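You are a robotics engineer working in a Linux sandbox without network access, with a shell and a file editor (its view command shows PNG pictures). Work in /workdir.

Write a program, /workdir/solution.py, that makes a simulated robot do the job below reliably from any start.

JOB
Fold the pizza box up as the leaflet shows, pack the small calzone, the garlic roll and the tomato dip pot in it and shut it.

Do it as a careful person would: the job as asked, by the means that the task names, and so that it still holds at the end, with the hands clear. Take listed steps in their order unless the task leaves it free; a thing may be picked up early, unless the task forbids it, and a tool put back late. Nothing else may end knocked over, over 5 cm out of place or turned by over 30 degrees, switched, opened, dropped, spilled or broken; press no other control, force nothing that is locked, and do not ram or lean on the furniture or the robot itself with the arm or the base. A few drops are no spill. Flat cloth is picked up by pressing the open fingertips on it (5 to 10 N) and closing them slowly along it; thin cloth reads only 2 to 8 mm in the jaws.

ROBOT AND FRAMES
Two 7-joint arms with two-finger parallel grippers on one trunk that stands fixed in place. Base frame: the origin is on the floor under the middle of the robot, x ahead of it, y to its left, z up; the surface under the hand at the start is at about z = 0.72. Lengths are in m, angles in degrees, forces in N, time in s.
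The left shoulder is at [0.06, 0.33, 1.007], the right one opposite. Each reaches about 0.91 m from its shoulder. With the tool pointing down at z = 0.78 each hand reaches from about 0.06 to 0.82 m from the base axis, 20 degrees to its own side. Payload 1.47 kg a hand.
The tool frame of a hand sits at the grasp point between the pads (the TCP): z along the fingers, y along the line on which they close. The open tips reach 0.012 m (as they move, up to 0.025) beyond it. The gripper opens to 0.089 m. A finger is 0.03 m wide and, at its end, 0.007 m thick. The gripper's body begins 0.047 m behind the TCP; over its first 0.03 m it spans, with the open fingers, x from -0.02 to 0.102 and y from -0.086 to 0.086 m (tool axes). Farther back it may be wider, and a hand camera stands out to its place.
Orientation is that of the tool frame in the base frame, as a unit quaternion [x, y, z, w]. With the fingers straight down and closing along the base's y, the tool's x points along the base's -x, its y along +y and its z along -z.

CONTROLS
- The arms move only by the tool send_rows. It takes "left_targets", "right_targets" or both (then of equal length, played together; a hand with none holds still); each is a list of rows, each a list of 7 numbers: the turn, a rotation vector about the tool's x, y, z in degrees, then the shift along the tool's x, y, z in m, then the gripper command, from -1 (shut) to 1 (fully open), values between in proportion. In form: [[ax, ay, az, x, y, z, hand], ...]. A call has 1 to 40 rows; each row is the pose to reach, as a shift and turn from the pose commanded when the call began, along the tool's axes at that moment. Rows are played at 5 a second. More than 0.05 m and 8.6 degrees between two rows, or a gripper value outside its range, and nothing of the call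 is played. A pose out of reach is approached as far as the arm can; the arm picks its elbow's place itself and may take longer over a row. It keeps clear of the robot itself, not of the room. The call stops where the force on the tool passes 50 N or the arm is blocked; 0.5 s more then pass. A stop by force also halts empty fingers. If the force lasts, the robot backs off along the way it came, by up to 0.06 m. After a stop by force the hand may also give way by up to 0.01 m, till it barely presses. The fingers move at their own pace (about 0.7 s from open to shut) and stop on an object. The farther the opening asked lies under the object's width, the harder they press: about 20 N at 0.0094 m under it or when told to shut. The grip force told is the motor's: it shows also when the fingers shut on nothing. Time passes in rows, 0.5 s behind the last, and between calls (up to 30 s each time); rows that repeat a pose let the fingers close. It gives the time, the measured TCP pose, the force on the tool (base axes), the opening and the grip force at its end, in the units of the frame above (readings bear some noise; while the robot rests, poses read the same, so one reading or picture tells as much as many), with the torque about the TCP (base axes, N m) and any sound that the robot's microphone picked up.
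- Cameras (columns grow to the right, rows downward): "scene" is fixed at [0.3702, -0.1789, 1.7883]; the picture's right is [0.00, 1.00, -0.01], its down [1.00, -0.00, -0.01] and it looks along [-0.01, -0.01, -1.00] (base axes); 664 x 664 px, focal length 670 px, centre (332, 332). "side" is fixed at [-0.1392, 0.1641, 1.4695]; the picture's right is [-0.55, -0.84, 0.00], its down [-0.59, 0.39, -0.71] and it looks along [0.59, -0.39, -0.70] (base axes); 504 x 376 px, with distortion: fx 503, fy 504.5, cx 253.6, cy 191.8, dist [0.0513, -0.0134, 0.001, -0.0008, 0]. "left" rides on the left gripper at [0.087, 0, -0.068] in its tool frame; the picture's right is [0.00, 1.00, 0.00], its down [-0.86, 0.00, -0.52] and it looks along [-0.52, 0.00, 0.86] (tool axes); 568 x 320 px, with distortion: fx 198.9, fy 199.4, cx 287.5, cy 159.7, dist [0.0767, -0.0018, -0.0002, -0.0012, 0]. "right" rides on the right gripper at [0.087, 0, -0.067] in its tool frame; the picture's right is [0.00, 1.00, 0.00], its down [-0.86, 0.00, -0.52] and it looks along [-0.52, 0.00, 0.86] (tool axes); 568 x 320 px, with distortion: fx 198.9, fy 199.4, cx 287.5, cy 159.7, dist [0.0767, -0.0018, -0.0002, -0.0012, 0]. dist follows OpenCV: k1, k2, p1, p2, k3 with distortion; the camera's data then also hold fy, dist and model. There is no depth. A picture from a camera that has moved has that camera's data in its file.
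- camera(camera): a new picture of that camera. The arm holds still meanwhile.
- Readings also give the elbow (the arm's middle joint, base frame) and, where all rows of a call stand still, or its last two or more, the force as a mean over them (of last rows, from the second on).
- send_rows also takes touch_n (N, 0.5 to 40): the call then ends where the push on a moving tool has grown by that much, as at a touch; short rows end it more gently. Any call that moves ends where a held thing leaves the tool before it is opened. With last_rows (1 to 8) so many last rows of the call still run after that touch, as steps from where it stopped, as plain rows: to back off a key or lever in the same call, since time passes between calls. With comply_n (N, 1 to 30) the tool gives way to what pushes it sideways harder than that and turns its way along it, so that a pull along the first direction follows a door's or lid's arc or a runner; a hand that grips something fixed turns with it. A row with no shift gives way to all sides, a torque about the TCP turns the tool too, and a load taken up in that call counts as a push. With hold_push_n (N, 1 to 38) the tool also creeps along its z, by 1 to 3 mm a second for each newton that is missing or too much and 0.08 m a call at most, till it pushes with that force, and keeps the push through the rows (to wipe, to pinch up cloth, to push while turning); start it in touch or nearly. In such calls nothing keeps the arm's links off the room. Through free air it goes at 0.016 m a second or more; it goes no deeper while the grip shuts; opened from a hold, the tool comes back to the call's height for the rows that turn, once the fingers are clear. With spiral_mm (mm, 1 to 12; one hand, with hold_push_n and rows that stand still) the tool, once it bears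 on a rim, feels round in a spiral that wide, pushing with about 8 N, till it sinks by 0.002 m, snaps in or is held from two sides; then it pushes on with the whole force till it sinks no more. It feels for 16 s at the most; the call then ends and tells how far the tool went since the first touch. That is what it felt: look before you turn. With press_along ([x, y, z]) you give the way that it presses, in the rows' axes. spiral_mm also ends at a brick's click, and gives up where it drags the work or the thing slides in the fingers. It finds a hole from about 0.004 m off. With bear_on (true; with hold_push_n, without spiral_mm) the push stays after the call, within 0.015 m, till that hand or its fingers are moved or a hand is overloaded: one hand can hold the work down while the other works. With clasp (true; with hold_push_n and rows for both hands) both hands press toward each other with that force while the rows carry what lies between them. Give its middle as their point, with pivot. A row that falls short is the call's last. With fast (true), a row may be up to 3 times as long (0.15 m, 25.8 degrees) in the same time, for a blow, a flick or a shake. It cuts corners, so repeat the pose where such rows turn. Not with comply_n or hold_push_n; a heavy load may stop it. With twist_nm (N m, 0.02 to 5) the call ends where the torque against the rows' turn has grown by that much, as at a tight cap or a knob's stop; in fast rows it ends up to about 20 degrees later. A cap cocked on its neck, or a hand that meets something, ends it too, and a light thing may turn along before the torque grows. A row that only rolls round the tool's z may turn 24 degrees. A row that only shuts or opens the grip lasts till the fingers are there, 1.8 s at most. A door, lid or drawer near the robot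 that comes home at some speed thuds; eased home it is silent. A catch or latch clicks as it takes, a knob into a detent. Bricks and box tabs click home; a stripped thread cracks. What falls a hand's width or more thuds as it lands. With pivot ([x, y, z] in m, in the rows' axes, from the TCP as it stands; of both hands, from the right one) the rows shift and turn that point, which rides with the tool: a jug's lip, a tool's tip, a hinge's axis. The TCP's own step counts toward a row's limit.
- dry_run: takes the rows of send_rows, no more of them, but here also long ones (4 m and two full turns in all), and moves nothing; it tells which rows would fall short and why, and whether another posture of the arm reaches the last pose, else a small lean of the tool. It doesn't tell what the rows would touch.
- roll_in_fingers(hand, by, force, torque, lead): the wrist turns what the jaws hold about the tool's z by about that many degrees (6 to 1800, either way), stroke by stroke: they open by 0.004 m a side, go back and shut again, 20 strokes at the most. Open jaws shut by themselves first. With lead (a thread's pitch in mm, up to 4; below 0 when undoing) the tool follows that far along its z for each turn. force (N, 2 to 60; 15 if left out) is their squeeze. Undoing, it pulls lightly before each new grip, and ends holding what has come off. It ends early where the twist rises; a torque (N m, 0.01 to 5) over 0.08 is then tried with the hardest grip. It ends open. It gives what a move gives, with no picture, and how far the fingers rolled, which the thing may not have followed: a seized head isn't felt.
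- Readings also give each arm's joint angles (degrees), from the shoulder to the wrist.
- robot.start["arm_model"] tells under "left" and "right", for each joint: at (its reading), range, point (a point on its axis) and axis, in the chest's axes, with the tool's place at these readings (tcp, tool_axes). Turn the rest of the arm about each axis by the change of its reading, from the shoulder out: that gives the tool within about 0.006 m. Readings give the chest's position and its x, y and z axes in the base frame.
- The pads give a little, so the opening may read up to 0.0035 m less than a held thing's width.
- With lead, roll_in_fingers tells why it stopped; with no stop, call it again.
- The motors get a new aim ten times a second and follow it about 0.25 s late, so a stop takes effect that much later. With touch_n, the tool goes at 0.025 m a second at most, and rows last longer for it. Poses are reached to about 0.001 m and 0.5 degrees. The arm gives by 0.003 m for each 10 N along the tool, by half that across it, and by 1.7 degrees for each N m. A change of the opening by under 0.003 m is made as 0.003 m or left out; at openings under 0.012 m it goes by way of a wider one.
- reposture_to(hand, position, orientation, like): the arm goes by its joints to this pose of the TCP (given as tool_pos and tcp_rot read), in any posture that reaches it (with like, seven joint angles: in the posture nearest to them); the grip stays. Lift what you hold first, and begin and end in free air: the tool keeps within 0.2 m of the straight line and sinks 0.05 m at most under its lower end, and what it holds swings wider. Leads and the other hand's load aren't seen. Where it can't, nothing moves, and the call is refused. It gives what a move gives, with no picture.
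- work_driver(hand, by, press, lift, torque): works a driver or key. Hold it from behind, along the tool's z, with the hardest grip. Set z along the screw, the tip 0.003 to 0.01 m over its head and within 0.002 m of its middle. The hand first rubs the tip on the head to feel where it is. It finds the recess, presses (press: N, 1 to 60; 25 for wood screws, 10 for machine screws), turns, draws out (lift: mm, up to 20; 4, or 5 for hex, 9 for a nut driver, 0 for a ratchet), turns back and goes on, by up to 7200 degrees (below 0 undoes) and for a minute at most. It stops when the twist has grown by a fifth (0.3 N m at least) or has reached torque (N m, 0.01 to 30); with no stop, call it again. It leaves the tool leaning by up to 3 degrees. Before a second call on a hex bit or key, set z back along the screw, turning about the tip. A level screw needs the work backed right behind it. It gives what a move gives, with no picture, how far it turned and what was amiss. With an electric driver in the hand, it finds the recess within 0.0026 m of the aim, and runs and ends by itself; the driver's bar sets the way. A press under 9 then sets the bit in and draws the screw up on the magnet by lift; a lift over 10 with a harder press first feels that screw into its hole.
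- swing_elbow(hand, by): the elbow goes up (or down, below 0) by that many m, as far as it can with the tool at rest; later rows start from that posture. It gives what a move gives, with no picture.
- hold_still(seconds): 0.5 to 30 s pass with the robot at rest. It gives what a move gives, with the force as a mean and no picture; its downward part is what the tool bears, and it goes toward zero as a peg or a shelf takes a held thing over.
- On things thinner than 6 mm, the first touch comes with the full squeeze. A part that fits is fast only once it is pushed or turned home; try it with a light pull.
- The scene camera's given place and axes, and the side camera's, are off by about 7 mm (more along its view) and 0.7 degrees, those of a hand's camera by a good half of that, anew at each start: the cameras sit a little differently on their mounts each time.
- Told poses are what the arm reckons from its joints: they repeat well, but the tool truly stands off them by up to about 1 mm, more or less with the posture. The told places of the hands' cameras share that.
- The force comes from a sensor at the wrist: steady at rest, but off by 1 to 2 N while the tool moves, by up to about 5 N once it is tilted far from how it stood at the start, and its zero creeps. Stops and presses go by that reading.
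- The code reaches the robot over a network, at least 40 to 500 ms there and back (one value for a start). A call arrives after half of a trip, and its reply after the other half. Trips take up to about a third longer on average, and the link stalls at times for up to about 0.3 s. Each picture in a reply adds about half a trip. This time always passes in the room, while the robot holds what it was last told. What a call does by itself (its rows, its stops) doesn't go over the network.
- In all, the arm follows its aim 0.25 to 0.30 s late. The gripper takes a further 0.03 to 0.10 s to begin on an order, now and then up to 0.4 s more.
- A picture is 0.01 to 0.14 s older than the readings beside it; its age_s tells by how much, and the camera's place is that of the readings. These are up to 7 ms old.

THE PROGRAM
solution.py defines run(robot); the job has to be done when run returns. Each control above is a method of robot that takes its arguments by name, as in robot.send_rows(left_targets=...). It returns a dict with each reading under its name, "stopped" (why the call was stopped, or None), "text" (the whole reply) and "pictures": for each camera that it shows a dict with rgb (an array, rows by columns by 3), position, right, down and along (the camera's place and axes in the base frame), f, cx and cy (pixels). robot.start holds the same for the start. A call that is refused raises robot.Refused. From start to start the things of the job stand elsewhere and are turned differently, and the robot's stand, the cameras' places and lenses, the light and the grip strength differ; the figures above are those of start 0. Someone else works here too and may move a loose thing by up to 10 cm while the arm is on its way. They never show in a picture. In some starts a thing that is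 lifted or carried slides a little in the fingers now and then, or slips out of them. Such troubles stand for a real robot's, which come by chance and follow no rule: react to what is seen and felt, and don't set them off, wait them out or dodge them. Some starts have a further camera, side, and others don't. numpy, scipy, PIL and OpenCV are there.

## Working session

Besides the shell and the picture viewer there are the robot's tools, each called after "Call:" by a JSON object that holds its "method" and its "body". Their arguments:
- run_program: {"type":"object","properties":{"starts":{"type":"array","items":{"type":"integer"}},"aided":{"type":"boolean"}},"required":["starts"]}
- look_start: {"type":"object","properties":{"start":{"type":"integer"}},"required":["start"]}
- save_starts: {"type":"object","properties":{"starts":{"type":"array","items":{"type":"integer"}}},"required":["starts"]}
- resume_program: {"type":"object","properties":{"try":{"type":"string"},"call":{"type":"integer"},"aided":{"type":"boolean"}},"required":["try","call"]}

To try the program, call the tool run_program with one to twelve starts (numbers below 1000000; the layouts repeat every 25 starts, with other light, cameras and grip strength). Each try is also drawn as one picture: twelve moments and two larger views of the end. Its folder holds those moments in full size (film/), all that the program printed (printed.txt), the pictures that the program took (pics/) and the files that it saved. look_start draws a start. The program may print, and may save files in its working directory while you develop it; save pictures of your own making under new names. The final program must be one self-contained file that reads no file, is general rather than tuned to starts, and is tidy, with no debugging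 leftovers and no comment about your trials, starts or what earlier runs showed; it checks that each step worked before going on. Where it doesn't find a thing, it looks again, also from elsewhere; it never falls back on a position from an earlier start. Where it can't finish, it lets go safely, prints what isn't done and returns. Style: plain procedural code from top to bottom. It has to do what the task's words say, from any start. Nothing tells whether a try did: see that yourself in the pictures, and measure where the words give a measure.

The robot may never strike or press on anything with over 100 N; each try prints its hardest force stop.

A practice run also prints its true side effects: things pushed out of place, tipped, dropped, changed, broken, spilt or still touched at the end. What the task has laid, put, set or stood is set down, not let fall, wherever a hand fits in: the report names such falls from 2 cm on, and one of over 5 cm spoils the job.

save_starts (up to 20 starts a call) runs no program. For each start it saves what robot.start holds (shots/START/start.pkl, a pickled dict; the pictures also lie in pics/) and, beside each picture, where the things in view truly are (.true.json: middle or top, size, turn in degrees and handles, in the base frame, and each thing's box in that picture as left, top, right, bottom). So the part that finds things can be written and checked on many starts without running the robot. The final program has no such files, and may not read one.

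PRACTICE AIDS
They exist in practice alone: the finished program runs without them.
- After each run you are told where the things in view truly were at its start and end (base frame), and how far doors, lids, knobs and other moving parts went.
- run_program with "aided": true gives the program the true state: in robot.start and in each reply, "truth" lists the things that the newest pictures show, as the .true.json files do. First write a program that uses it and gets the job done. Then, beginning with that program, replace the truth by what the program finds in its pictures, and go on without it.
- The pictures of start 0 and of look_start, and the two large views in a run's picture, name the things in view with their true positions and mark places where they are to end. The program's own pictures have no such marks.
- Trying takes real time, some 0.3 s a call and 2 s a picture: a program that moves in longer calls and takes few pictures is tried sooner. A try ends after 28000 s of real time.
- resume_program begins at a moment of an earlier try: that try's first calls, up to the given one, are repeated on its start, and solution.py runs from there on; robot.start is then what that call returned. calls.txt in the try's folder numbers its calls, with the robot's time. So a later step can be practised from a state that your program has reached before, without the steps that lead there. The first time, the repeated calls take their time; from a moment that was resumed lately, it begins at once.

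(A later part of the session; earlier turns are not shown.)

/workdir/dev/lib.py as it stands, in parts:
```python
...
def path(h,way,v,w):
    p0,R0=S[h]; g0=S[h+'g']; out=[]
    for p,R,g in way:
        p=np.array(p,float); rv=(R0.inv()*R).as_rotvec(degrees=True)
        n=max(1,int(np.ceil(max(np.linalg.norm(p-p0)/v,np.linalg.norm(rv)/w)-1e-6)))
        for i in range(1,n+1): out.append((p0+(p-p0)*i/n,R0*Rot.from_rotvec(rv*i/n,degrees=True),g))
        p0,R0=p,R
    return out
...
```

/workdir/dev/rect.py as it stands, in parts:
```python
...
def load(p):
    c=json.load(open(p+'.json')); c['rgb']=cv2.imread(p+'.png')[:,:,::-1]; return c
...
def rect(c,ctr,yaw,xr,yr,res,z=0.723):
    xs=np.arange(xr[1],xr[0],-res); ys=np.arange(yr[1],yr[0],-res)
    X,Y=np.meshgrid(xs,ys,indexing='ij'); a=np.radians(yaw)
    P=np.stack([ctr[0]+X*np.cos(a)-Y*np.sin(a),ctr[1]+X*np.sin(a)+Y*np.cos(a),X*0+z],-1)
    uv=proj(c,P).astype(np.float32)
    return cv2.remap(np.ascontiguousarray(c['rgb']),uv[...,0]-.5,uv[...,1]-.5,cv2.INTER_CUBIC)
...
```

```bash
cd /workdir/dev; cat core.py; cat devaid.py; cat mk2.sh
```

```text
import re

import numpy as np
from scipy.spatial.transform import Rotation as Rot

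TABLE_Z = 0.72
CARD = 0.003
SHOULDER = {"left": np.array([0.06, 0.33]), "right": np.array([0.06, -0.33])}
SIDE = {"left": 1, "right": -1}
OTHER = {"left": "right", "right": "left"}
FULL_OPEN = 0.0888
HALF_FINGER = 0.015
UP = np.array([0.0, 0.0, 1.0])
S = {}


class Trouble(Exception):
    pass


def turn(axis, degrees):
    return Rot.from_rotvec(np.asarray(axis, float) * degrees, degrees=True)


def flat(degrees):
    a = np.radians(degrees)
    return np.array([np.cos(a), np.sin(a), 0.0])


def heading_of(v):
    return np.degrees(np.arctan2(v[1], v[0]))


def wrap(degrees):
    return (degrees + 180) % 360 - 180


def tip_length(opening):
    return np.sqrt(0.0533 ** 2 - (opening / 2 - 0.0097) ** 2) - 0.0283


def box_turn(box=None):
    return turn(UP, (S["box"] if box is None else box)[2])


def to_base(point, box=None):
    box = S["box"] if box is None else box
    return np.array([box[0], box[1], TABLE_Z]) + box_turn(box).apply(point)


def to_box(point):
    return box_turn().inv().apply(np.asarray(point) - [S["box"][0], S["box"][1], TABLE_Z])


def hand_turn(heading, lean=0.0, toward=0.0):
    """Fingers down, the camera's side toward heading, the wrist leaning toward `toward`."""
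    return turn(flat(toward + 90), lean) * turn(UP, heading) * turn([1, 0, 0], 180)


def tip_pose(point, rot, opening, x=0.0, y=0.0, box=None):
    """The pose that puts the point (x, y) of the fingertips' plane at a point of the box frame."""
    rot = box_turn(box) * rot
    return to_base(point, box) - rot.apply([x, y, tip_length(opening)]), rot, opening


def measured(hand):
    reply = S["reply"]
    return np.array(reply[hand + "_tool_pos"]), Rot.from_quat(reply[hand + "_tcp_rot"])


def force(hand):
    return box_turn().inv().apply(S["reply"][hand + "_ft_force"])


def sync(hand, stopped=False):
    pos, rot = measured(hand)
    _, aim, opening = S[hand]
    S[hand] = pos, rot if stopped or (aim.inv() * rot).magnitude() > 0.012 else aim, opening


def rows_through(hand, poses, step):
    pos, rot, opening = S[hand]
    rows = []
    for pose in poses:
        spin = (rot.inv() * pose[1]).as_rotvec(degrees=True)
        count = int(max(np.linalg.norm(pose[0] - pos) / step, np.linalg.norm(spin) / 8) + 0.999) or 1
        for share in np.arange(1, count + 1) / count:
            rows.append((pos + (pose[0] - pos) * share, rot * turn(spin, share), pose[2]))
        pos, rot, opening = pose
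    return rows


def move(left=None, right=None, step=0.04, **options):
    """Leads the hands through lists of (position, turn, opening); tells whether a touch ended the move."""
    rows = {hand: rows_through(hand, poses, step) for hand, poses in (("left", left), ("right", right)) if poses}
    count = max(len(r) for r in rows.values())
    first = 0
    while first < count:
        targets, last = {}, {}
        for hand, r in rows.items():
            pos, rot, _ = S[hand]
            part = [r[min(i, len(r) - 1)] for i in range(first, min(first + 40, count))]
            targets[hand + "_targets"] = [
                [*(rot.inv() * q).as_rotvec(degrees=True).tolist(), *rot.inv().apply(p - pos).tolist(),
                 float(np.clip(2 * w / FULL_OPEN - 1, -1, 1))] for p, q, w in part]
            last[hand] = part[-1]
        reply = S["reply"] = S["robot"].send_rows(**targets, **options)
        S.update(last)
        dev_after(reply, rows)
        why = reply["stopped"] or ("out of reach" if "out of reach" in reply["text"] else None)
        if not why:
            first += 40
            continue
        for hand in SIDE:
            if hand in rows or "limit" in why:
                sync(hand, stopped=hand in rows)
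        if "left the tool" in why:
            first += max(int(re.search(r"row (\d+)", why).group(1)) - 2, 1)
        elif "touch_n" in options and "limit" not in why and "reach" not in why:
            return True
        else:
            raise Trouble("a move was cut short: " + why)
    return False


def move_one(hand, poses, **options):
    return move(**{hand: poses}, **options)


def shifted(hand, by, opening=None):
    pos, rot, now = S[hand]
    return pos + by, rot, now if opening is None else opening


def rise(hand, height):
    pos = S[hand][0]
    if pos[2] < TABLE_Z + height - 0.005:
        move_one(hand, [shifted(hand, UP * (TABLE_Z + height - pos[2]))], step=0.03)
    sync(hand)


def wrist_roll(hand, pos, rot):
    """The camera's heading, counted from the line that runs from the shoulder to the hand."""
    return wrap(heading_of(rot.apply([1, 0, 0])) - heading_of(pos[:2] - SHOULDER[hand]))


def travel(hand, pose, height=0.16):
    """Up, across and down to a pose, turning the way that the wrist allows."""
    rise(hand, height)
    pos, rot, _ = S[hand]
    goal = pose[0].copy()
    goal[2] = max(goal[2], TABLE_Z + height)
    h0, h1 = (heading_of(r.apply([1, 0, 0])) for r in (rot, pose[1]))
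    rolled = wrist_roll(hand, goal, pose[1]) - wrist_roll(hand, pos, rot)
    spin = rolled + wrap(h1 - h0 - rolled)
    rest = (rot.inv() * turn(UP, -spin) * pose[1]).as_rotvec(degrees=True)
    count = int(max(np.linalg.norm(goal - pos) / 0.045, (abs(spin) + np.linalg.norm(rest)) / 8)) + 1
    way = [(pos + (goal - pos) * s, turn(UP, spin * s) * rot * turn(rest, s), pose[2])
           for s in np.arange(1, count + 1) / count]
    move_one(hand, way + [pose], step=0.046)
    sync(hand)


def reposture(hand, pos, rot):
    bearing = heading_of(pos[:2] - SHOULDER[hand])
    like = [-SIDE[hand] * bearing, -10, 0, 110, 0, 70, SIDE[hand] * wrist_roll(hand, pos, rot)]
    S["reply"] = S["robot"].reposture_to(hand=hand, position=pos.tolist(), orientation=rot.as_quat().tolist(),
                                        like=[float(a) for a in like])
    S[hand] = (*measured(hand), S[hand][2])

# ---- development aids
np.set_printoptions(precision=4, suppress=True, linewidth=200)
T = {}; LAST={}
def dev_after(r, rows=()):
    t = r.get('truth') or []
    S['seen'] = [x['name'] for x in t]
    for x in t: T[x['name']] = x
    for l in r['text'].split('\n'):
        if not l.startswith(('stops so far','time_s','left_','right_','chest','left joints','right joints','truth','taken')) and 'changed by as much' not in l: print('   !', l[:230])
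def angles():
    ch=[n for n in sorted(S['seen']) if 'now' in T[n] and abs(T[n]['now']-LAST.get(n,0))>0.9]
    for n in ch: LAST[n]=T[n]['now']
    return ' '.join(f"{n[10:].replace('left ','L').replace('right ','R').replace(' ','')}={T[n]['now']:.0f}" for n in ch)
def rd(tag, h=None):
    s=''
    if h:
        p,R=measured(h); s=f"{(to_box(p+R.apply([0,0,tip_length(S['reply'][h+'_width'])]))*1000).round(0)} F{force(h).round(1)} w{S['reply'][h+'_width']*1000:.1f}"
        s+=f" other F{force(OTHER[h]).round(1)}" if abs(force(OTHER[h])).max()>3 else ''
    e=S['reply']['right_elbow']; s+=f' ELBOW{np.round(e,2)}' if e[1]<-0.47 else ''
    print(tag, s, angles())
def shot(c):
    r=S['robot'].camera(camera=c); dev_after(r); return r['pictures'][c]
def true_box(cams=('scene',)):
    for c in cams+('side','left','right'):
        shot(c)
        if 'pizza box' in S['seen']: break
    b=T['pizza box']; c=np.array(b['centre'][:2]); yaw=wrap(b['yaw']-180)
    v=[]
    for n,p in (('back wall',(0,-.1065)),('front wall',(0,.1066)),('left side',(.1015,0)),('right side',(-.1015,0))):
        n='pizza box '+n
        if n in S['seen']: v.append(wrap(heading_of(np.array(T[n]['pivot'][:2])-c)-heading_of(p)-yaw))
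    S['box']=np.array([*c,yaw+(np.clip(np.mean(v),-.5,.5) if v else 0)])
    print('box',S['box'].round(3),angles())
def begin(robot):
    S['robot']=robot; S['reply']=robot.start; dev_after(robot.start)
    for h in SIDE: S[h]=(*measured(h),robot.start[h+'_width'])
def arm(h):
    r=S['reply']; print(h,'joints',r[h+'_joint angles'],'elbow',r[h+'_elbow'])
def chord(h='right'):
    for c in ('side','scene','left','right'): shot(c); print('    ',c,angles()) if any(abs(T[n].get('now',0)-LAST.get(n,0))>.9 for n in S['seen']) else 0
#!/bin/bash
cd /workdir/dev; cat core.py devaid.py steps.py stages.py ${1:-main.py} > ../solution.py
```

```bash
cd /workdir/dev; cat steps.py; cat stages.py; cat old_roll_main.py; cat main.py
```

```text
def park(hand):
    travel(hand, (np.array([0.36, SIDE[hand] * 0.52, TABLE_Z + 0.30]), hand_turn(0), S[hand][2]), 0.2)


def holder_pose(hand, x, y, z, lean=30):
    """Leaning back toward its own side, the hand rests on the lower corner of its shut fingertips."""
    rot = hand_turn(-90 * SIDE[hand], lean, 90 * SIDE[hand])
    return tip_pose([x, y, z], rot, 0.0, x=-HALF_FINGER)


def press_to(hand, wanted, rest):
    """Leans on what the hand touches until it pushes with the force wanted (box axes)."""
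    give = max(0.0013 * np.sum((S[hand][0][:2] - SHOULDER[hand]) ** 2), 0.0003)
    for _ in range(8):
        lack = np.asarray(wanted) + force(hand) - rest
        if np.abs(lack).max() < 2.5:
            break
        by = np.clip(lack * give * [0.7, 0.7, 1], [-0.004, -0.004, -0.008], [0.004, 0.004, 0.008])
        move_one(hand, [shifted(hand, box_turn().apply(by))] * 2)
    print('  lack', _, lack.round(1))


def hold_down(hand, x, y, brace=(0, 0), push=20, **shape):
    travel(hand, holder_pose(hand, x, y, 0.07, **shape))
    move_one(hand, [holder_pose(hand, x, y, CARD + 0.004, **shape)] * 2, step=0.02)
    S[hand, "rest"], S[hand, "above"] = force(hand), S[hand]
    move_one(hand, [holder_pose(hand, x, y, CARD - 0.001, **shape)], step=0.002)
    press_to(hand, [*brace, -push], S[hand, "rest"])
    rd('held', hand)


def let_go(hand):
    move_one(hand, [S[hand, "above"]], step=0.004)
    rise(hand, 0.12)


def slide_box(goal, spots=(0.13, -0.27)):
    start = S["box"].copy()
    spot = dict(zip(SIDE, spots))
    def over(hand, z, box=None):
        return tip_pose([0, spot[hand], z], hand_turn(0), 0.0, box=box)
    for hand in SIDE:
        travel(hand, over(hand, 0.06))
    move(**{h: [over(h, CARD + 0.002)] for h in SIDE}, step=0.02)
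    change = np.asarray(goal) - start
    count = int(max(np.linalg.norm(change[:2]) / 0.01, abs(change[2]) / 2)) + 1
    shares = [0] * 6 + [(i + 1) / count for i in range(count)] + [1] * 2
    move(**{h: [over(h, CARD + 0.002, start + change * s) for s in shares] for h in SIDE}, hold_push_n=10)
    rd('slid', 'left'); rd('slid', 'right')
    move(**{h: [shifted(h, UP * 0.07)] for h in SIDE}, step=0.02)
    for hand in SIDE:
        sync(hand)


def flap_pose(hinge, out, heading, reach, z, lead=0.0, lift=0.0):
    """Both fingers' narrow faces stand `reach` outside a crease, the second finger's tip at height z.
    The first finger is `lead` nearer to the crease and `lift` higher."""
    opening, half = 0.05, 0.0285
    o, t = flat(out), flat(out + 90)
    rot = turn(UP, -np.degrees(lead / (2 * half))) * turn(o, -np.degrees(lift / (2 * half))) * hand_turn(heading)
    facing = np.sign(o @ flat(heading))
    point = np.array([*hinge, z]) + o * reach + t * half
    return tip_pose(point, rot, opening, x=-facing * HALF_FINGER, y=-facing * half)


def feel_card(hand, hinge, out, heading, reach):
    """Touches the flat card with one fingertip; returns how far off its told height is."""
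    def at(z):
        return flap_pose(hinge, out, heading, reach, z, 0.003, -0.001)
    travel(hand, at(0.06))
    move_one(hand, [at(CARD + 0.005)] * 2, step=0.02)
    sync(hand)
    move_one(hand, [at(CARD - 0.001)] * 2, step=0.002)
    table = measured(hand)[0][2] - at(CARD + 0.001)[0][2]
    rd(f'card {table:.4f}', hand)
    move_one(hand, [at(0.008)])
    return table


def catch_edge(hand, hinge, out, heading, length, table):
    """Gets one fingertip lower than the edge of a flat panel; returns how far the push is aimed inside the edge."""
    def at(reach, z, lead, lift):
        return flap_pose(hinge, out, heading, reach, z, lead, lift)
    z = table + 0.001
    move_one(hand, [at(length + 0.011, 0.008, 0.003, -0.001)] * 2, step=0.02)
    rest = force(hand)
    move_one(hand, [at(length + 0.011, z, 0.003, -0.001)] * 2, step=0.003)
    rd('down', hand)
    reach, push = length + 0.007, 0.0
    while push < 8:
        reach -= np.clip((9.5 - push) * 0.0004, 0.0008, 0.003)
        if reach < length - 0.016:
            raise Trouble("the panel's edge was not felt")
        move_one(hand, [at(reach, z, 0.003, -0.001)] * 2)
        push = (force(hand) - rest) @ flat(out)
    rd(f'edge {reach-length:.4f}', hand)
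    z = table + 0.0005
    move_one(hand, [at(reach, z, 0.003, 0.002), at(reach, z, 0.003, 0.004), at(reach - 0.0005, z, 0.003, 0.0055),
                    at(reach - 0.002, z, 0.001, 0.0055), at(reach - 0.004, z, -0.001, 0.0055),
                    at(reach - 0.004, z, -0.004, 0.0055)])
    rd('swap', hand)
    return length - reach + 0.005


def dwell(seconds):
    S["reply"] = S["robot"].hold_still(seconds=seconds)


def fold_flap(hand, hinge, out, heading, length, angle):
    table = feel_card(hand, hinge, out, heading, length - 0.025)
    preload = catch_edge(hand, hinge, out, heading, length, table)
    def arc(a):
        c, s = np.cos(np.radians(a)), np.sin(np.radians(a))
        level = np.interp(a, [25, 50], [1, 0])
        if a <= 90:
            reach = length * c - np.interp(a, [25, 60], [preload, 0.002])
            z = length * s - np.interp(a, [20, 50, 90], [0.005, 0.005, 0.011])
        else:
            r = length - np.interp(a, [90, 140], [0.011, 0.008])
            reach, z = r * c - 0.002 * s, r * s + 0.002 * c
        return flap_pose(hinge, out, heading, reach, z, -0.004 * level, 0.003 * level)
    pace = 0.0034 / length
    move_one(hand, [arc(a) for a in np.arange(np.degrees(0.01 / length), 56, np.degrees(pace))]); rd('arc', hand)
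    move_one(hand, [arc(a) for a in np.linspace(60, angle, int((angle - 60) / 5) + 1)])
    dwell(4); rd('over', hand)
    if angle > 120:
        for _ in range(3):
            high = measured(hand)[0][2] - arc(angle)[0][2] - 0.0035
            if high < 0.001 or np.linalg.norm(force(hand)) > 25:
                break
            move_one(hand, [shifted(hand, -UP * min(high, 0.003))])
            dwell(4); rd('more', hand)
        dwell(2)
    move_one(hand, [arc(a) for a in range(angle - 10, 49, -10)]); rd('back', hand)
    return arc


def fold_ear(hand, end, side, angle=150):
    """Sweeps the shut fingers round the upright crease of one ear, leading with one corner."""
    hinge = np.array([side * 0.103, end * 0.1032, 0.0])
    rot = hand_turn(0, 22 if end < 0 else 10, 90 * end)
    corners = rot.apply([[x, y, 0] for x in (-HALF_FINGER, HALF_FINGER) for y in (-0.007, 0.007)])
    def at(a, z=0.009):
        c, s = np.cos(np.radians(a)), np.sin(np.radians(a))
        along, out = np.array([-side * s, end * c, 0]), np.array([side * c, end * s, 0])
        weight = np.exp(-(corners @ out) / 0.003)
        lead = weight @ corners / weight.sum()
        place = hinge + along * (0.039 - lead @ along) + out * (0.0015 - (corners @ out).min())
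        return tip_pose(place + UP * z, rot, 0.0)
    travel(hand, at(-90, 0.08), 0.1)
    move_one(hand, [at(-90)] + [at(a) for a in range(-75, 31, 15)], step=0.02); rd('ear 30',hand)
    move_one(hand, [at(a) for a in range(40, angle + 1, 10)], step=0.02)
    dwell(6); rd('ear over', hand)
    move_one(hand, [at(a) for a in range(angle - 10, 59, -20)] + [at(60, 0.09)], step=0.02); rd('ear back', hand)


def roll_pose(angle):
    """The shut fingertips bear on the inner wall, which stands `angle` past upright on the raised front wall."""
    top = np.radians(min(angle * 0.6, 90))
    hinge = np.array([0.1066 - 0.0066 * np.sin(top), 0.0496 + 0.0066 * np.cos(top)])
    c, s = np.cos(np.radians(angle)), np.sin(np.radians(angle))
    twist = np.interp(angle, [105, 150], [0, 90])
    depth = 0.007 * np.cos(np.radians(twist)) + HALF_FINGER * np.sin(np.radians(twist))
    reach, depth = (0.036, -depth) if angle <= 90 else (np.interp(angle, [90, 120, 155], [0.026, 0.036, 0.047]), depth)
    y, z = hinge + reach * np.array([-s, c]) + 0.0015 * np.array([c, s])
    y += np.interp(angle, [30, 60, 120, 160], [0, 0.007, 0.007, 0])
    return tip_pose([0, y - depth, max(z, CARD + 0.0015)], hand_turn(twist), 0.0)


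def right_wall(hand, side):
    def at(x, z=0.03):
        return tip_pose([side * x, 0.06, z], hand_turn(90), 0.0)
    travel(hand, at(0.135, 0.09), 0.1)
    move_one(hand, [at(0.135), at(0.118)], step=0.02)
    move_one(hand, [at(0.109)] * 3, step=0.003); rd('righted', hand)
    move_one(hand, [at(0.135), at(0.135, 0.09)], step=0.01); rd('let go', hand)


def drag_tray(goal):
    travel('left',tip_pose([0,0.103,0.08],hand_turn(0),0.04))
    move_one('left',[tip_pose([0,0.103,0.028],hand_turn(0),0.04)],step=0.02)
    move_one('left',[shifted('left',0*UP,0.0)]*4); rd('pinch','left')
    p=tip_pose([0,0.103,0.028],hand_turn(0),0.04,box=goal)
    move_one('left',[(p[0],p[1],0.0)],step=0.015)
    move_one('left',[shifted('left',0*UP,0.04)]*3)
    rise('left',0.16)


def lid_place(angle, along, outside=0.0, bend=None):
    """A point of the lid (box frame) when the lid has come `angle` round from lying open."""
    bend = max(min(angle * 0.35, 16), angle - 90) if bend is None else bend
    wall, lid = np.radians([angle - bend, angle])
    run, out = np.array([0, -np.cos(lid), np.sin(lid)]), np.array([0, -np.sin(lid), -np.cos(lid)])
    hinge = np.array([0, -0.1065 - 0.048 * np.cos(wall), 0.0015 + 0.048 * np.sin(wall)])
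    return hinge + along * run + outside * out


def lid_grip(angle, opening):
    return tip_pose(lid_place(angle, 0.2035 - 0.003, -0.016), hand_turn(0, angle + 12, 90), 0.003)[:2] + (opening,)


def lid_push(y, z, lean):
    """The leading corners of the fingertips, which lean back from the lid."""
    return tip_pose([0, y, z], hand_turn(-90, lean, -90), 0.05, x=-HALF_FINGER)


def lift_lid():
    p=lid_grip(0,0.07)
    travel('right',(p[0]+UP*0.05,p[1],0.07))
    move_one('right',[p],step=0.02)
    move_one('right',[lid_grip(0,0.0)]*4); rd('pinch','right')
    move_one('right',[lid_grip(b,0.0) for b in np.arange(5,56,5)],step=0.02); rd(55,'right')
    dwell(4)
    move_one('right',[lid_grip(b,0.0) for b in np.arange(50,14,-5)]+[lid_grip(15,0.07)]*3,step=0.02); rd('open','right')
    move_one('right',[shifted('right',S['right'][1].apply([0,0,-0.05]))],step=0.02)


LOW_WAY = [(-0.2135, 0.18, 0), (-0.18, 0.185, 20), (-0.162, 0.15, 36), (-0.14, 0.066, 40), (-0.102, 0.067, 40)]


def raise_back_wall(first):
    def arc(a):
        return lid_push(-0.1065 - 0.253 * np.cos(np.radians(a)), max(0.253 * np.sin(np.radians(a)) - np.interp(a,[15,40],[0.025,0.04]), 0.008), 0)
    p=arc(first); p=(p[0]+box_turn().apply([0,-0.03,0]),p[1],p[2])
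    travel('right',(p[0]+UP*0.08,p[1],p[2]))
    move_one('right',[p],step=0.02)
    move_one('right',[arc(a) for a in range(first+6,62,4)],step=0.01); rd('arc','right')
    for w in LOW_WAY:
        move_one('right',[lid_push(*w)]*2,step=0.01); rd(w,'right')
    dwell(5); rd('dwell','right')

def sides():
    hold_down('left',0.035,0.01,brace=(-4,0)); true_box()
    reposture('right',np.array([0.26,-0.42,0.95]),hand_turn(170))
    fold_flap('right',(-0.1015,0),180,180,0.048,158)
    travel('right',(np.array([0.30,-0.48,0.95]),hand_turn(100),0.05))
    let_go('left'); true_box()
    hold_down('left',-0.035,0.01,brace=(4,0))
    travel('right',(np.array([0.58,-0.42,0.95]),hand_turn(0),0.05))
    true_box()
    fold_flap('right',(0.1015,0),0,0,0.048,158)
    rise('right',0.12)

def ears():
    travel('right',(np.array([0.50,-0.48,0.92]),hand_turn(0),0.0),0.12)
    let_go('left'); true_box()
    hold_down('left',0.0,0.05); true_box()
    fold_ear('right',-1,1); fold_ear('right',-1,-1)
    let_go('left')
    travel('left',(np.array([0.45,0.0,0.92]),hand_turn(0),0.0)); true_box()
    hold_down('right',0.0,-0.07,brace=(0,3)); true_box()
    fold_ear('left',1,1); fold_ear('left',1,-1)
    travel('left',(np.array([0.40,0.05,0.92]),hand_turn(90),0.0)); true_box()

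def front():
    fold_flap('left',(0,0.1066),90,90,0.1004,95)
    travel('left',(to_base([0,0.22,0.2]),hand_turn(0),0.0)); true_box()

def roll():
    move_one('left',[tip_pose([0,0.2,0.075],hand_turn(0),0)],step=0.02)
    move_one('left',[tip_pose([0,0.14,0.085],hand_turn(0),0),roll_pose(10)],step=0.008); rd(10,'left')
    for a in range(30,181,15):
        move_one('left',[roll_pose(a-7),roll_pose(a)],step=0.004); rd(a,'left')
        if np.linalg.norm(force('left'))>28: break
    for i in range(10):
        move_one('left',[shifted('left',box_turn().apply([0,0.002,-0.0005]))]*2); rd('push','left')
        if np.linalg.norm(force('left'))>20: break
    dwell(3); rd('hold','right')
    shot('left'); shot('scene');shot('right')
    move_one('left',[roll_pose(b) for b in range(a-10,min(a-20,120),-20)]+[shifted('left',to_base([0,-.04,0.07])-to_base([0,0,0]))],step=0.01); rd('open','left')
    rise('left',0.16); true_box()

def run(robot):
    begin(robot); true_box()
    press_to('right',[0,-5,-36],np.zeros(3)); rd('hold','right')
    move_one('left',[tip_pose([0,0.2,0.075],hand_turn(0),0)],step=0.02)
    move_one('left',[tip_pose([0,0.15,0.075],hand_turn(0),0),tip_pose([0,0.125,0.085],hand_turn(0),0),roll_pose(10)],step=0.008); rd(10,'left')
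    move_one('left',[roll_pose(a) for a in range(15,106,6)],step=0.004); rd(105,'left')
    for a in range(120,166,15):
        move_one('left',[roll_pose(a-7),roll_pose(a)],step=0.004); rd(a,'left')
    for i in range(16):
        move_one('left',[shifted('left',box_turn().apply([0,0.003,0.0]))]*2); rd('push','left')
        if np.linalg.norm(force('left'))>36: break
    dwell(3); rd('hold','right'); rd('hold','left')
    shot('left'); shot('scene');shot('right')
    move_one('left',[roll_pose(160),shifted('left',to_base([0,-.06,0.0])-to_base([0,0,0])),shifted('left',to_base([0,-.06,0.08])-to_base([0,0,0]))],step=0.01); rd('open','left')
    rise('left',0.16); true_box()

def on_lid(a,r,lean=20):
    _,y,z=lid_place(a,r,0.0015)
    return lid_push(y,z,lean)
def guide(y,z,lean):
    return tip_pose([0,y,z],hand_turn(90,lean,90),0.0,x=-HALF_FINGER)
def run(robot):
    begin(robot); true_box()
    move_one('left',[shifted('left',np.array([0,0.05,0.05]))],step=0.01)
    travel('left',guide(0.18,0.10,0),0.14); true_box()
    for a in (150,157,163):
        move_one('right',[on_lid(a,0.05)]*2,step=0.005); rd(a,'right'); chord()
    true_box()
    move_one('left',[guide(0.13,0.07,0)],step=0.02)
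    for y,z,l in ((.115,.066,0),(.105,.06,3),(.097,.056,6),(.092,.055,10)):
        move_one('left',[guide(y,z,l)]*2,step=0.003); rd(y,'left'); chord()
    for a in (166,169,172,174):
        move_one('right',[on_lid(a,0.05)]*2,step=0.002); rd(a,'right'); rd('','left'); chord()
    move_one('left',[guide(0.11,0.057,10),guide(0.16,0.08,10)],step=0.005); chord(); true_box()
    move_one('right',[on_lid(172,0.05),on_lid(172,0.15)],step=0.01); rd('slid','right')
    for a in (175,177,179,180,181):
        move_one('right',[on_lid(a,0.16)]*2,step=0.003); rd(a,'right'); chord()
    dwell(5); rd('dwell','right')
    move_one('right',[shifted('right',UP*0.08)],step=0.005); rd('off','right'); chord()
    dwell(20); chord(); true_box()
```

View /workdir/start0/pics/000_scene.png

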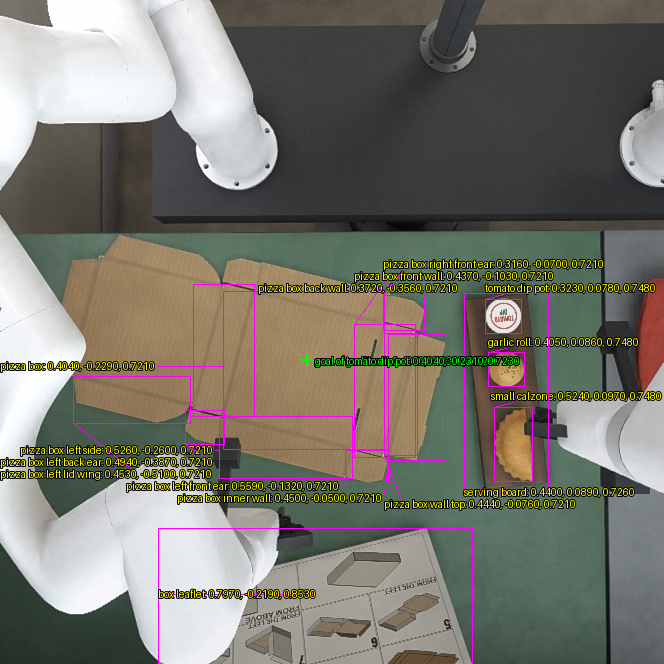

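```bash
cd /workdir; cat runs/045_start0/printed.txt | head -80; cat runs/044_start0/printed.txt | head -60; tail -5 runs/044_start0/calls.txt; cat dev/show.py; cat dev/rect.py
```

```text
box [ 0.432 -0.098 -0.268] backwall=91 frontwall=90 innerwall=97 Lbackear=109 Llidwing=96 lid=47 lidflap=60 Rbackear=109 Rlidwing=94 walltop=82
box [ 0.431 -0.092  0.   ] frontwall=90 Lbackear=93 lid=42 Rbackear=93
150 [  0. -77.  70.] F[-1.2 -1.1  1. ] w50.5 Lbackear=90 lid=32 Rbackear=90 Rside=90
     left Lside=90
157 [  0. -73.  68.] F[-0.1 -1.3  4.8] w50.5 lid=40
163 [  0. -71.  63.] F[-0.8 -1.   5.9] w50.8 lid=50
box [ 0.429 -0.062  2.761] 
0.115 [ -0. 130.  66.] F[0.1 0.7 0.1] w0.0 other F[-0.4 -0.7  5.6] 
0.105 [  0. 120.  59.] F[-0.1  2.4  1. ] w0.0 other F[-0.5 -0.3  5.4] lid=51 lidflap=65
0.097 [ -0. 113.  55.] F[0.2 2.6 1.4] w0.0 other F[-0.4 -0.8  4.8] backwall=90 lidflap=71
0.092 [  0. 107.  52.] F[-0.9  0.9  0.7] w0.0 other F[-0.3 -0.1  4.3] lidflap=65
166 [  3. -80.  63.] F[ -2.6 -16.4  13. ] w52.9 other F[ 0.1 10.3  4.2] Lbackear=93 lidflap=74 Rbackear=93
 [  2. 110.  55.] F[ 0.1 10.3  4.2] w0.0 other F[ -2.6 -16.4  13. ] 
169 [  3. -79.  62.] F[ -3.8 -16.9  17.6] w54.0 other F[ 0.4 10.8  3.8] Rbackear=94
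 [  2. 110.  55.] F[ 0.4 10.8  3.8] w0.0 other F[ -3.8 -16.9  17.6] 
     scene Lbackear=94
172 [  3. -79.  62.] F[ -5.  -17.6  22.9] w55.1 other F[ 0.5 11.2  3.5] 
 [  2. 111.  55.] F[ 0.5 11.2  3.5] w0.0 other F[ -5.  -17.6  22.9] 
174 [  3. -78.  62.] F[ -6.  -18.4  26.5] w56.4 other F[ 0.8 11.6  3.3] Lbackear=95 Rbackear=95
 [  2. 111.  55.] F[ 0.8 11.6  3.3] w0.0 other F[ -6.  -18.4  26.5] 
     side Lbackear=103 lid=69 lidflap=48 Rbackear=103
box [ 0.433 -0.039  3.446] 
   ! stopped in row 10 (right hand): the held thing left the tool; the commanded pose is now the measured one
slid [ 5. 17. 71.] F[ -0.8 -18.1  13.1] w54.0 other F[-0.5 19.   3.3] lid=62 lidflap=134
175 [ 6. 32. 67.] F[  1.9 -10.9  11.8] w59.1 other F[ 0.4 12.4  0.2] backwall=87 lid=66
     scene backwall=86 lid=68
     left Lbackear=89 Rbackear=89
     right backwall=84 lid=69 lidflap=133
177 [ 2. 37. 60.] F[-1.4 -5.8  9.2] w63.7 other F[0.3 8.9 0.3] 
179 [ 2. 38. 56.] F[-0.3 -3.3  8.3] w70.5 other F[-0.2  7.8  0.8] 
180 [ 2. 38. 54.] F[-0.2 -2.7  8.4] w72.4 other F[-0.2  7.1  0.6] 
181 [ 2. 38. 53.] F[-0.2 -2.2  9.1] w75.6 other F[-0.3  6.4 -0.1] 
dwell [ 2. 37. 52.] F[-0.4 -2.7  8.6] w77.2 other F[-0.6  5.7  0. ] 
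   ! stopped in row 5 (right hand): the held thing left the tool; the commanded pose is now the measured one
off [ -0.  40. 121.] F[-0.9  0.1  0.8] w50.5 backwall=82 lid=61 lidflap=84
box [0.431 0.036 3.461] 
box [ 0.436 -0.109  0.366] innerwall=97 Lbackear=88 Llidwing=96 Lside=90 Rbackear=88 Rlidwing=94 Rside=90
box [ 0.43  -0.108 -0.368] 
  lack 4 [-1.6  0.6 -0.9]
held [   3. -232.   10.] F[-3.6  4.1 26.6] w0.0 walltop=82
box [ 0.431 -0.112 -0.189] 
card 0.0001 [  -0. -385.    4.] F[-1.1  2.1  3.8] w50.8 other F[-3.4  3.5 26.1] 
down [   0. -422.    1.] F[-0.1  0.1  1.8] w50.0 other F[-3.4  3.6 26.5] 
edge -0.0011 [  -0. -413.    1.] F[-1.3 -7.5  1.1] w50.5 other F[-3.5  3.9 26.4] 
swap [   1. -413.    3.] F[-0.2 -8.1 -1.4] w50.0 other F[-3.6  4.  26.4] lidflap=8
arc [   0. -397.   27.] F[-1.4 -6.8  3.3] w50.5 other F[-3.5  3.9 26.2] lidflap=53
over [   0. -370.   29.] F[ 0.5 -3.2  1.7] w50.5 other F[-3.6  3.9 26.4] lidflap=97
back [   0. -392.   26.] F[-0.5 -0.2  0.4] w50.0 other F[-3.6  3.9 26.4] lidflap=62
box [ 0.43  -0.109 -0.189] lidflap=55
  lack 3 [-0.6  0.9 -2.2]
held [ 1. 32. 10.] F[-2.4  0.6 18.2] w0.0 frontwall=90
box [ 0.43  -0.109 -0.276] 
pinch [   1. -354.   22.] F[-0.5  1.5  6.1] w3.2 other F[-2.7  2.1 18.6] lidflap=101
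55 [  -0. -245.  206.] F[ 2.1  0.7 -0.2] w3.2 other F[-2.5  0.6 18.2] lid=14
open [   0. -340.   83.] F[-0.2  0.7  0.2] w69.9 other F[-2.1  0.3 17.8] lid=-2 lidflap=60
arc [  -1. -247.  179.] F[-0.6 -1.   1.4] w50.5 other F[-2.3  0.7 17.7] lid=16
(-0.2135, 0.18, 0) [  -1. -228.  180.] F[ 0.  -0.8  0.2] w50.5 other F[-2.3  0.7 17.9] backwall=54 lid=14
(-0.18, 0.185, 20) [  -0. -194.  180.] F[-0.5 -0.7  0.1] w50.5 other F[-2.4  1.1 18.1] backwall=59
(-0.162, 0.15, 36) [  -0. -173.  141.] F[-0.4 -0.7  0.8] w50.5 other F[-2.4  1.  18.2] backwall=63 lid=12
(-0.14, 0.066, 40) [  -0. -151.   56.] F[-0.1 -0.8  0.3] w50.5 other F[-2.2  1.  18. ] lid=9
(-0.102, 0.067, 40) [  -0. -117.   57.] F[-0.5 -6.9  0.1] w50.5 other F[-2.2  0.9 18. ] backwall=91 Lbackear=90 lid=11 Rbackear=90
dwell [  -0. -116.   57.] F[-0.3 -6.6  0.3] w50.5 other F[-2.4  0.8 18.1] 
back [  -0. -314.  101.] F[-0.2  0.3  0.9] w50.0 other F[-2.4  0.6 18. ] Lbackear=89 lid=3
box [ 0.43  -0.102 -0.276] backwall=47
stop [  0. 119.  27.] F[-2.1 -0.9  0.3] w0.0 
arc [   1. -255.  175.] F[-0.7 -0.2  1.1] w50.5 backwall=56
(-0.2135, 0.18, 0) [   0. -228.  180.] F[-0.6  0.5  0.4] w50.5 backwall=61 lid=5
(-0.18, 0.185, 20) [   0. -194.  180.] F[-0.2 -0.3  0.6] w50.0 backwall=65
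(-0.162, 0.15, 36) [   0. -174.  141.] F[-0.4 -0.1  0.2] w50.5 backwall=66
(-0.14, 0.066, 40) [   0. -152.   56.] F[-0.5 -0.5  0.3] w50.0 backwall=64 Rbackear=89
(-0.102, 0.067, 40) [   0. -115.   58.] F[-0.6 -3.9  1.2] w50.5 backwall=90 Lbackear=90 lid=8 Rbackear=90
dwell [   0. -115.   58.] F[-0.5 -3.5  1.1] w50.5 
120 [   1. -110.   62.] F[-0.6 -7.3  1.5] w50.5 other F[-2.4  6.   1.1] frontwall=90 Lbackear=92 lid=13 Rbackear=92
     right Lbackear=94 Rbackear=94
135 [   1. -103.   63.] F[ -0.3 -10.    2. ] w50.8 other F[-2.1  9.5  1.9] Lbackear=108 lid=28 Rbackear=108
145 [  0. -93.  64.] F[ 0.4 -4.9  2.5] w50.5 other F[-2.3  5.4  1.3] lid=47
352 611.2 s send_rows
353 611.2 s camera
354 611.3 s camera
355 611.4 s camera
356 611.5 s camera
import sys,cv2,numpy as np,glob
run=sys.argv[1]; fs=sorted(glob.glob(f'/workdir/runs/{run}_*/pics/*.png'))
sel=[f for f in fs if any(k in f.split('/')[-1] for k in sys.argv[2].split(','))]
n=int(sys.argv[3]) if len(sys.argv)>3 else 6
sel=sel[-n:]; cols=int(sys.argv[4]) if len(sys.argv)>4 else 2
ims=[]
for f in sel:
    im=cv2.imread(f); h,w=im.shape[:2]; s=min(640/w,400/h) ; im=cv2.resize(im,None,fx=s,fy=s,interpolation=cv2.INTER_CUBIC)
    c=np.zeros((400,640,3),np.uint8); c[:im.shape[0],:im.shape[1]]=im[:400,:640]; cv2.putText(c,f.split('/')[-1],(5,20),0,.6,(0,255,255),2); ims.append(c)
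while len(ims)%cols: ims.append(ims[0]*0)
cv2.imwrite('/workdir/dev/b.png',np.vstack([np.hstack(ims[i:i+cols]) for i in range(0,len(ims),cols)]))
import json,cv2,numpy as np
def load(p):
    c=json.load(open(p+'.json')); c['rgb']=cv2.imread(p+'.png')[:,:,::-1]; return c
def proj(c,P):
    d=P-np.array(c['position']); z=d@np.array(c['along']); x=d@np.array(c['right'])/z; y=d@np.array(c['down'])/z
    if 'dist' in c:
        k1,k2,p1,p2,k3=c['dist']; r=x*x+y*y; k=1+k1*r+k2*r*r+k3*r**3
        x,y=x*k+2*p1*x*y+p2*(r+2*x*x), y*k+p1*(r+2*y*y)+2*p2*x*y
    return np.stack([c['f']*x+c['cx'],c.get('fy',c['f'])*y+c['cy']],-1)
def rect(c,ctr,yaw,xr,yr,res,z=0.723):
    xs=np.arange(xr[1],xr[0],-res); ys=np.arange(yr[1],yr[0],-res)
    X,Y=np.meshgrid(xs,ys,indexing='ij'); a=np.radians(yaw)
    P=np.stack([ctr[0]+X*np.cos(a)-Y*np.sin(a),ctr[1]+X*np.sin(a)+Y*np.cos(a),X*0+z],-1)
    uv=proj(c,P).astype(np.float32)
    return cv2.remap(np.ascontiguousarray(c['rgb']),uv[...,0]-.5,uv[...,1]-.5,cv2.INTER_CUBIC)
if __name__=='__main__':
    ims=[rect(load('runs/003_start0/pics/'+n),[0.404,-0.229],-14.2,(-.17,.17),(-.42,.23),.0004) for n in ['013_right','015_right','017_right']]
    im=ims[0].copy(); im[:,:600]=ims[1][:,:600]; im[:,750:]=ims[2][:,750:]
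    cv2.imwrite('dev/a.png',im[:,:,::-1])
```

```bash
cd /workdir; cat runs/043_start0/printed.txt | tail -40; awk '{printf "%s:%s:%s ", $1,$2,substr($4,1,4)}' runs/044_start0/calls.txt | fold -w 220 | sed -n 8,40p; ls runs/003_start0/pics | head -40
```

```text
box [ 0.43  -0.109  0.   ] frontwall=90 innerwall=97 Lbackear=89 Llidwing=96 Lside=90 lid=12 lidflap=99 Rlidwing=94 Rside=90 walltop=82
box [ 0.429 -0.107  0.134] backwall=36
stop [  0. 120.  27.] F[-1.9 -0.6  0.3] w0.0 
arc [   0. -255.  175.] F[-0.  -0.1  1. ] w50.0 backwall=47 lid=14
(-0.2135, 0.18, 0) [  -1. -228.  180.] F[-0.1  0.   0.4] w50.0 backwall=52 lid=15
(-0.165, 0.16, 15) [   2. -183.  161.] F[-2.1 -7.6 12.2] w50.0 other F[-1.8  3.7  0.7] backwall=45 frontwall=90 lid=32
(-0.152, 0.11, 35) [  -0. -164.  101.] F[-0.2  0.1  0.7] w50.0 backwall=57 frontwall=90 lid=18 Rbackear=88
(-0.14, 0.066, 40) [  -0. -151.   56.] F[-0.5 -0.1  0.8] w50.0 backwall=58 lid=16
(-0.102, 0.067, 40) [  -1. -114.   57.] F[-0.7 -1.7  0.5] w50.0 backwall=90 Lbackear=90 lid=17 Rbackear=90
dwell [  -1. -114.   57.] F[-0.8 -1.3  0.5] w50.0 
120 [  -0. -108.   62.] F[-1.1 -4.5  0.9] w50.5 other F[-1.9  3.1  0.6] frontwall=90 lid=24
135 [  0. -97.  67.] F[-0.8 -4.5  1.2] w50.5 other F[-1.9  4.2  1.1] Lbackear=94 lid=37 Rbackear=94
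150 [  0. -77.  69.] F[-0.5 -2.8  2.5] w50.0 lid=57
160 [  0. -60.  68.] F[-0.8 -2.7  3.3] w50.0 lid=70
166 [ -1. -43.  65.] F[-0.8 -0.8  2.6] w50.0 frontwall=90 lid=79
171 [ -1. -31.  60.] F[-0.5  0.1  2.7] w50.0 lid=86
175 [ -0. -20.  55.] F[-0.7  0.3  1.4] w50.0 lid=91
178 [  0. -20.  53.] F[-2.1 -0.4 10.8] w51.3 
181 [  1. -20.  52.] F[-4.4 -2.2 23.1] w53.2 
dwell [  1. -20.  53.] F[-4.3 -1.9 23. ] w53.7 
   ! stopped in row 5 (right hand): the held thing left the tool; the commanded pose is now the measured one
off [  0. -20. 124.] F[-0.5  0.   1. ] w50.0 backwall=82 lid=63
box [ 0.431 -0.107  0.   ] 
:send 115:215.5:send 116:222.1:hold 117:224.8:send 118:226.9:send 119:229.9:send 120:232.9:send 121:239.4:hold 122:242.2:send 123:243.4:send 124:246.8:send 125:246.8:came 126:248.6:send 127:249.9:send 128:251.4:send 129:
252.6:send 130:254.0:send 131:255.0:send 132:256.0:send 133:257.0:send 134:258.0:send 135:259.8:send 136:265.6:send 137:267.8:send 138:272.4:hold 139:273.8:send 140:275.0:send 141:278.2:send 142:278.2:came 143:279.3:send
 144:280.3:send 145:281.3:send 146:283.1:send 147:286.5:send 148:292.1:send 149:293.5:send 150:294.9:send 151:296.6:send 152:298.0:send 153:299.0:send 154:300.0:send 155:301.1:send 156:302.1:send 157:303.1:send 158:304.1
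:send 159:305.1:send 160:306.1:send 161:307.1:send 162:308.1:send 163:309.1:send 164:310.1:send 165:311.1:send 166:312.1:send 167:313.1:send 168:314.1:send 169:317.6:hold 170:317.7:came 171:317.8:came 172:317.9:came 173:
322.3:send 174:323.3:send 175:323.4:came 176:325.1:send 177:325.1:came 178:326.8:send 179:330.8:send 180:334.2:send 181:336.2:send 182:338.0:send 183:338.0:came 184:340.5:send 185:342.1:send 186:343.5:send 187:343.6:came
 188:347.6:send 189:349.2:send 190:350.4:send 191:351.4:send 192:352.4:send 193:353.4:send 194:354.4:send 195:355.4:send 196:356.4:send 197:356.5:came 198:358.6:send 199:360.3:send 200:361.7:send 201:363.3:send 202:364.5
:send 203:365.9:send 204:366.9:send 205:367.9:send 206:369.0:send 207:370.0:send 208:371.8:send 209:374.0:send 210:378.6:send 211:383.1:hold 212:385.7:hold 213:388.3:send 214:389.5:send 215:389.6:came 216:390.6:send 217:
393.8:send 218:395.4:send 219:395.5:came 220:397.1:send 221:401.3:send 222:402.5:send 223:404.3:send 224:405.5:send 225:407.1:send 226:408.5:send 227:408.5:came 228:412.8:send 229:414.4:send 230:415.6:send 231:416.6:send
 232:417.6:send 233:418.6:send 234:419.6:send 235:420.6:send 236:421.6:send 237:422.6:send 238:422.7:came 239:428.1:repo 240:429.9:send 241:431.7:send 242:433.1:send 243:434.8:send 244:436.2:send 245:437.2:send 246:438.2
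:send 247:439.2:send 248:441.0:send 249:443.2:send 250:447.8:send 251:452.4:hold 252:454.9:hold 253:457.6:send 254:457.6:came 255:458.9:send 256:459.9:send 257:467.9:send 258:470.1:send 259:470.2:came 260:471.6:send 261:
473.2:send 262:474.8:send 263:476.0:send 264:477.0:send 265:478.0:send 266:479.0:send 267:480.0:send 268:485.6:send 269:485.7:came 270:487.1:send 271:488.5:send 272:489.9:send 273:490.7:send 274:492.1:send 275:493.5:send
 276:494.5:send 277:495.5:send 278:496.5:send 279:498.3:send 280:500.7:send 281:503.1:send 282:507.7:hold 283:509.1:send 284:511.3:send 285:514.5:send 286:516.7:send 287:517.9:send 288:518.0:came 289:519.0:send 290:521.2
:send 291:522.9:send 292:524.0:send 293:525.1:send 294:526.1:send 295:527.1:send 296:527.1:came 297:528.7:send 298:530.7:send 299:532.7:send 300:536.5:send 301:541.1:hold 302:544.9:send 303:546.1:send 304:546.2:came 305:
546.2:came 306:546.4:came 307:546.4:came 308:547.3:send 309:551.3:send 310:552.9:send 311:559.1:send 312:560.3:send 313:561.7:send 314:563.5:send 315:566.1:send 316:567.7:send 317:573.3:hold 318:573.4:came 319:573.5:came
 320:573.5:came 321:573.6:came 322:578.6:send 323:578.7:came 324:578.7:came 325:578.8:came 326:579.0:came 327:580.5:send 328:581.7:send 329:583.1:send 330:583.1:came 331:585.2:send 332:586.2:send 333:587.4:send 334:589.0
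:send 335:592.4:send 336:593.8:send 337:595.3:send 338:597.1:send 339:599.7:send 340:601.3:send 341:606.8:hold 342:608.0:send 343:608.1:came 344:608.2:came 345:608.3:came 346:608.4:came 347:609.6:send 348:609.7:came 349:
609.8:came 350:609.9:came 351:609.9:came 352:611.2:send 353:611.2:came 354:611.3:came 355:611.4:came 356:611.5:came 000_left.json
000_left.png
000_right.json
000_right.png
000_scene.json
000_scene.png
000_side.json
000_side.png
003_right.json
003_right.png
006_right.json
006_right.png
008_right.json
008_right.png
010_right.json
010_right.png
013_right.json
013_right.png
015_right.json
015_right.png
017_right.json
017_right.png
020_scene.json
020_scene.png
```

```bash
cd /workdir; python3 - <<'E'
import sys; sys.path.insert(0,'dev')
from rect import *
ims=[rect(load('runs/003_start0/pics/'+n),[0.404,-0.229],-14.2,(-.17,.17),(-.42,.23),.0005) for n in ['013_right','015_right','017_right']]
im=ims[0].copy(); im[:,:480]=ims[1][:,:480]; im[:,600:]=ims[2][:,600:]
cv2.imwrite('dev/b.png',im[:,:,::-1])
E
```

```text
(no output)
```

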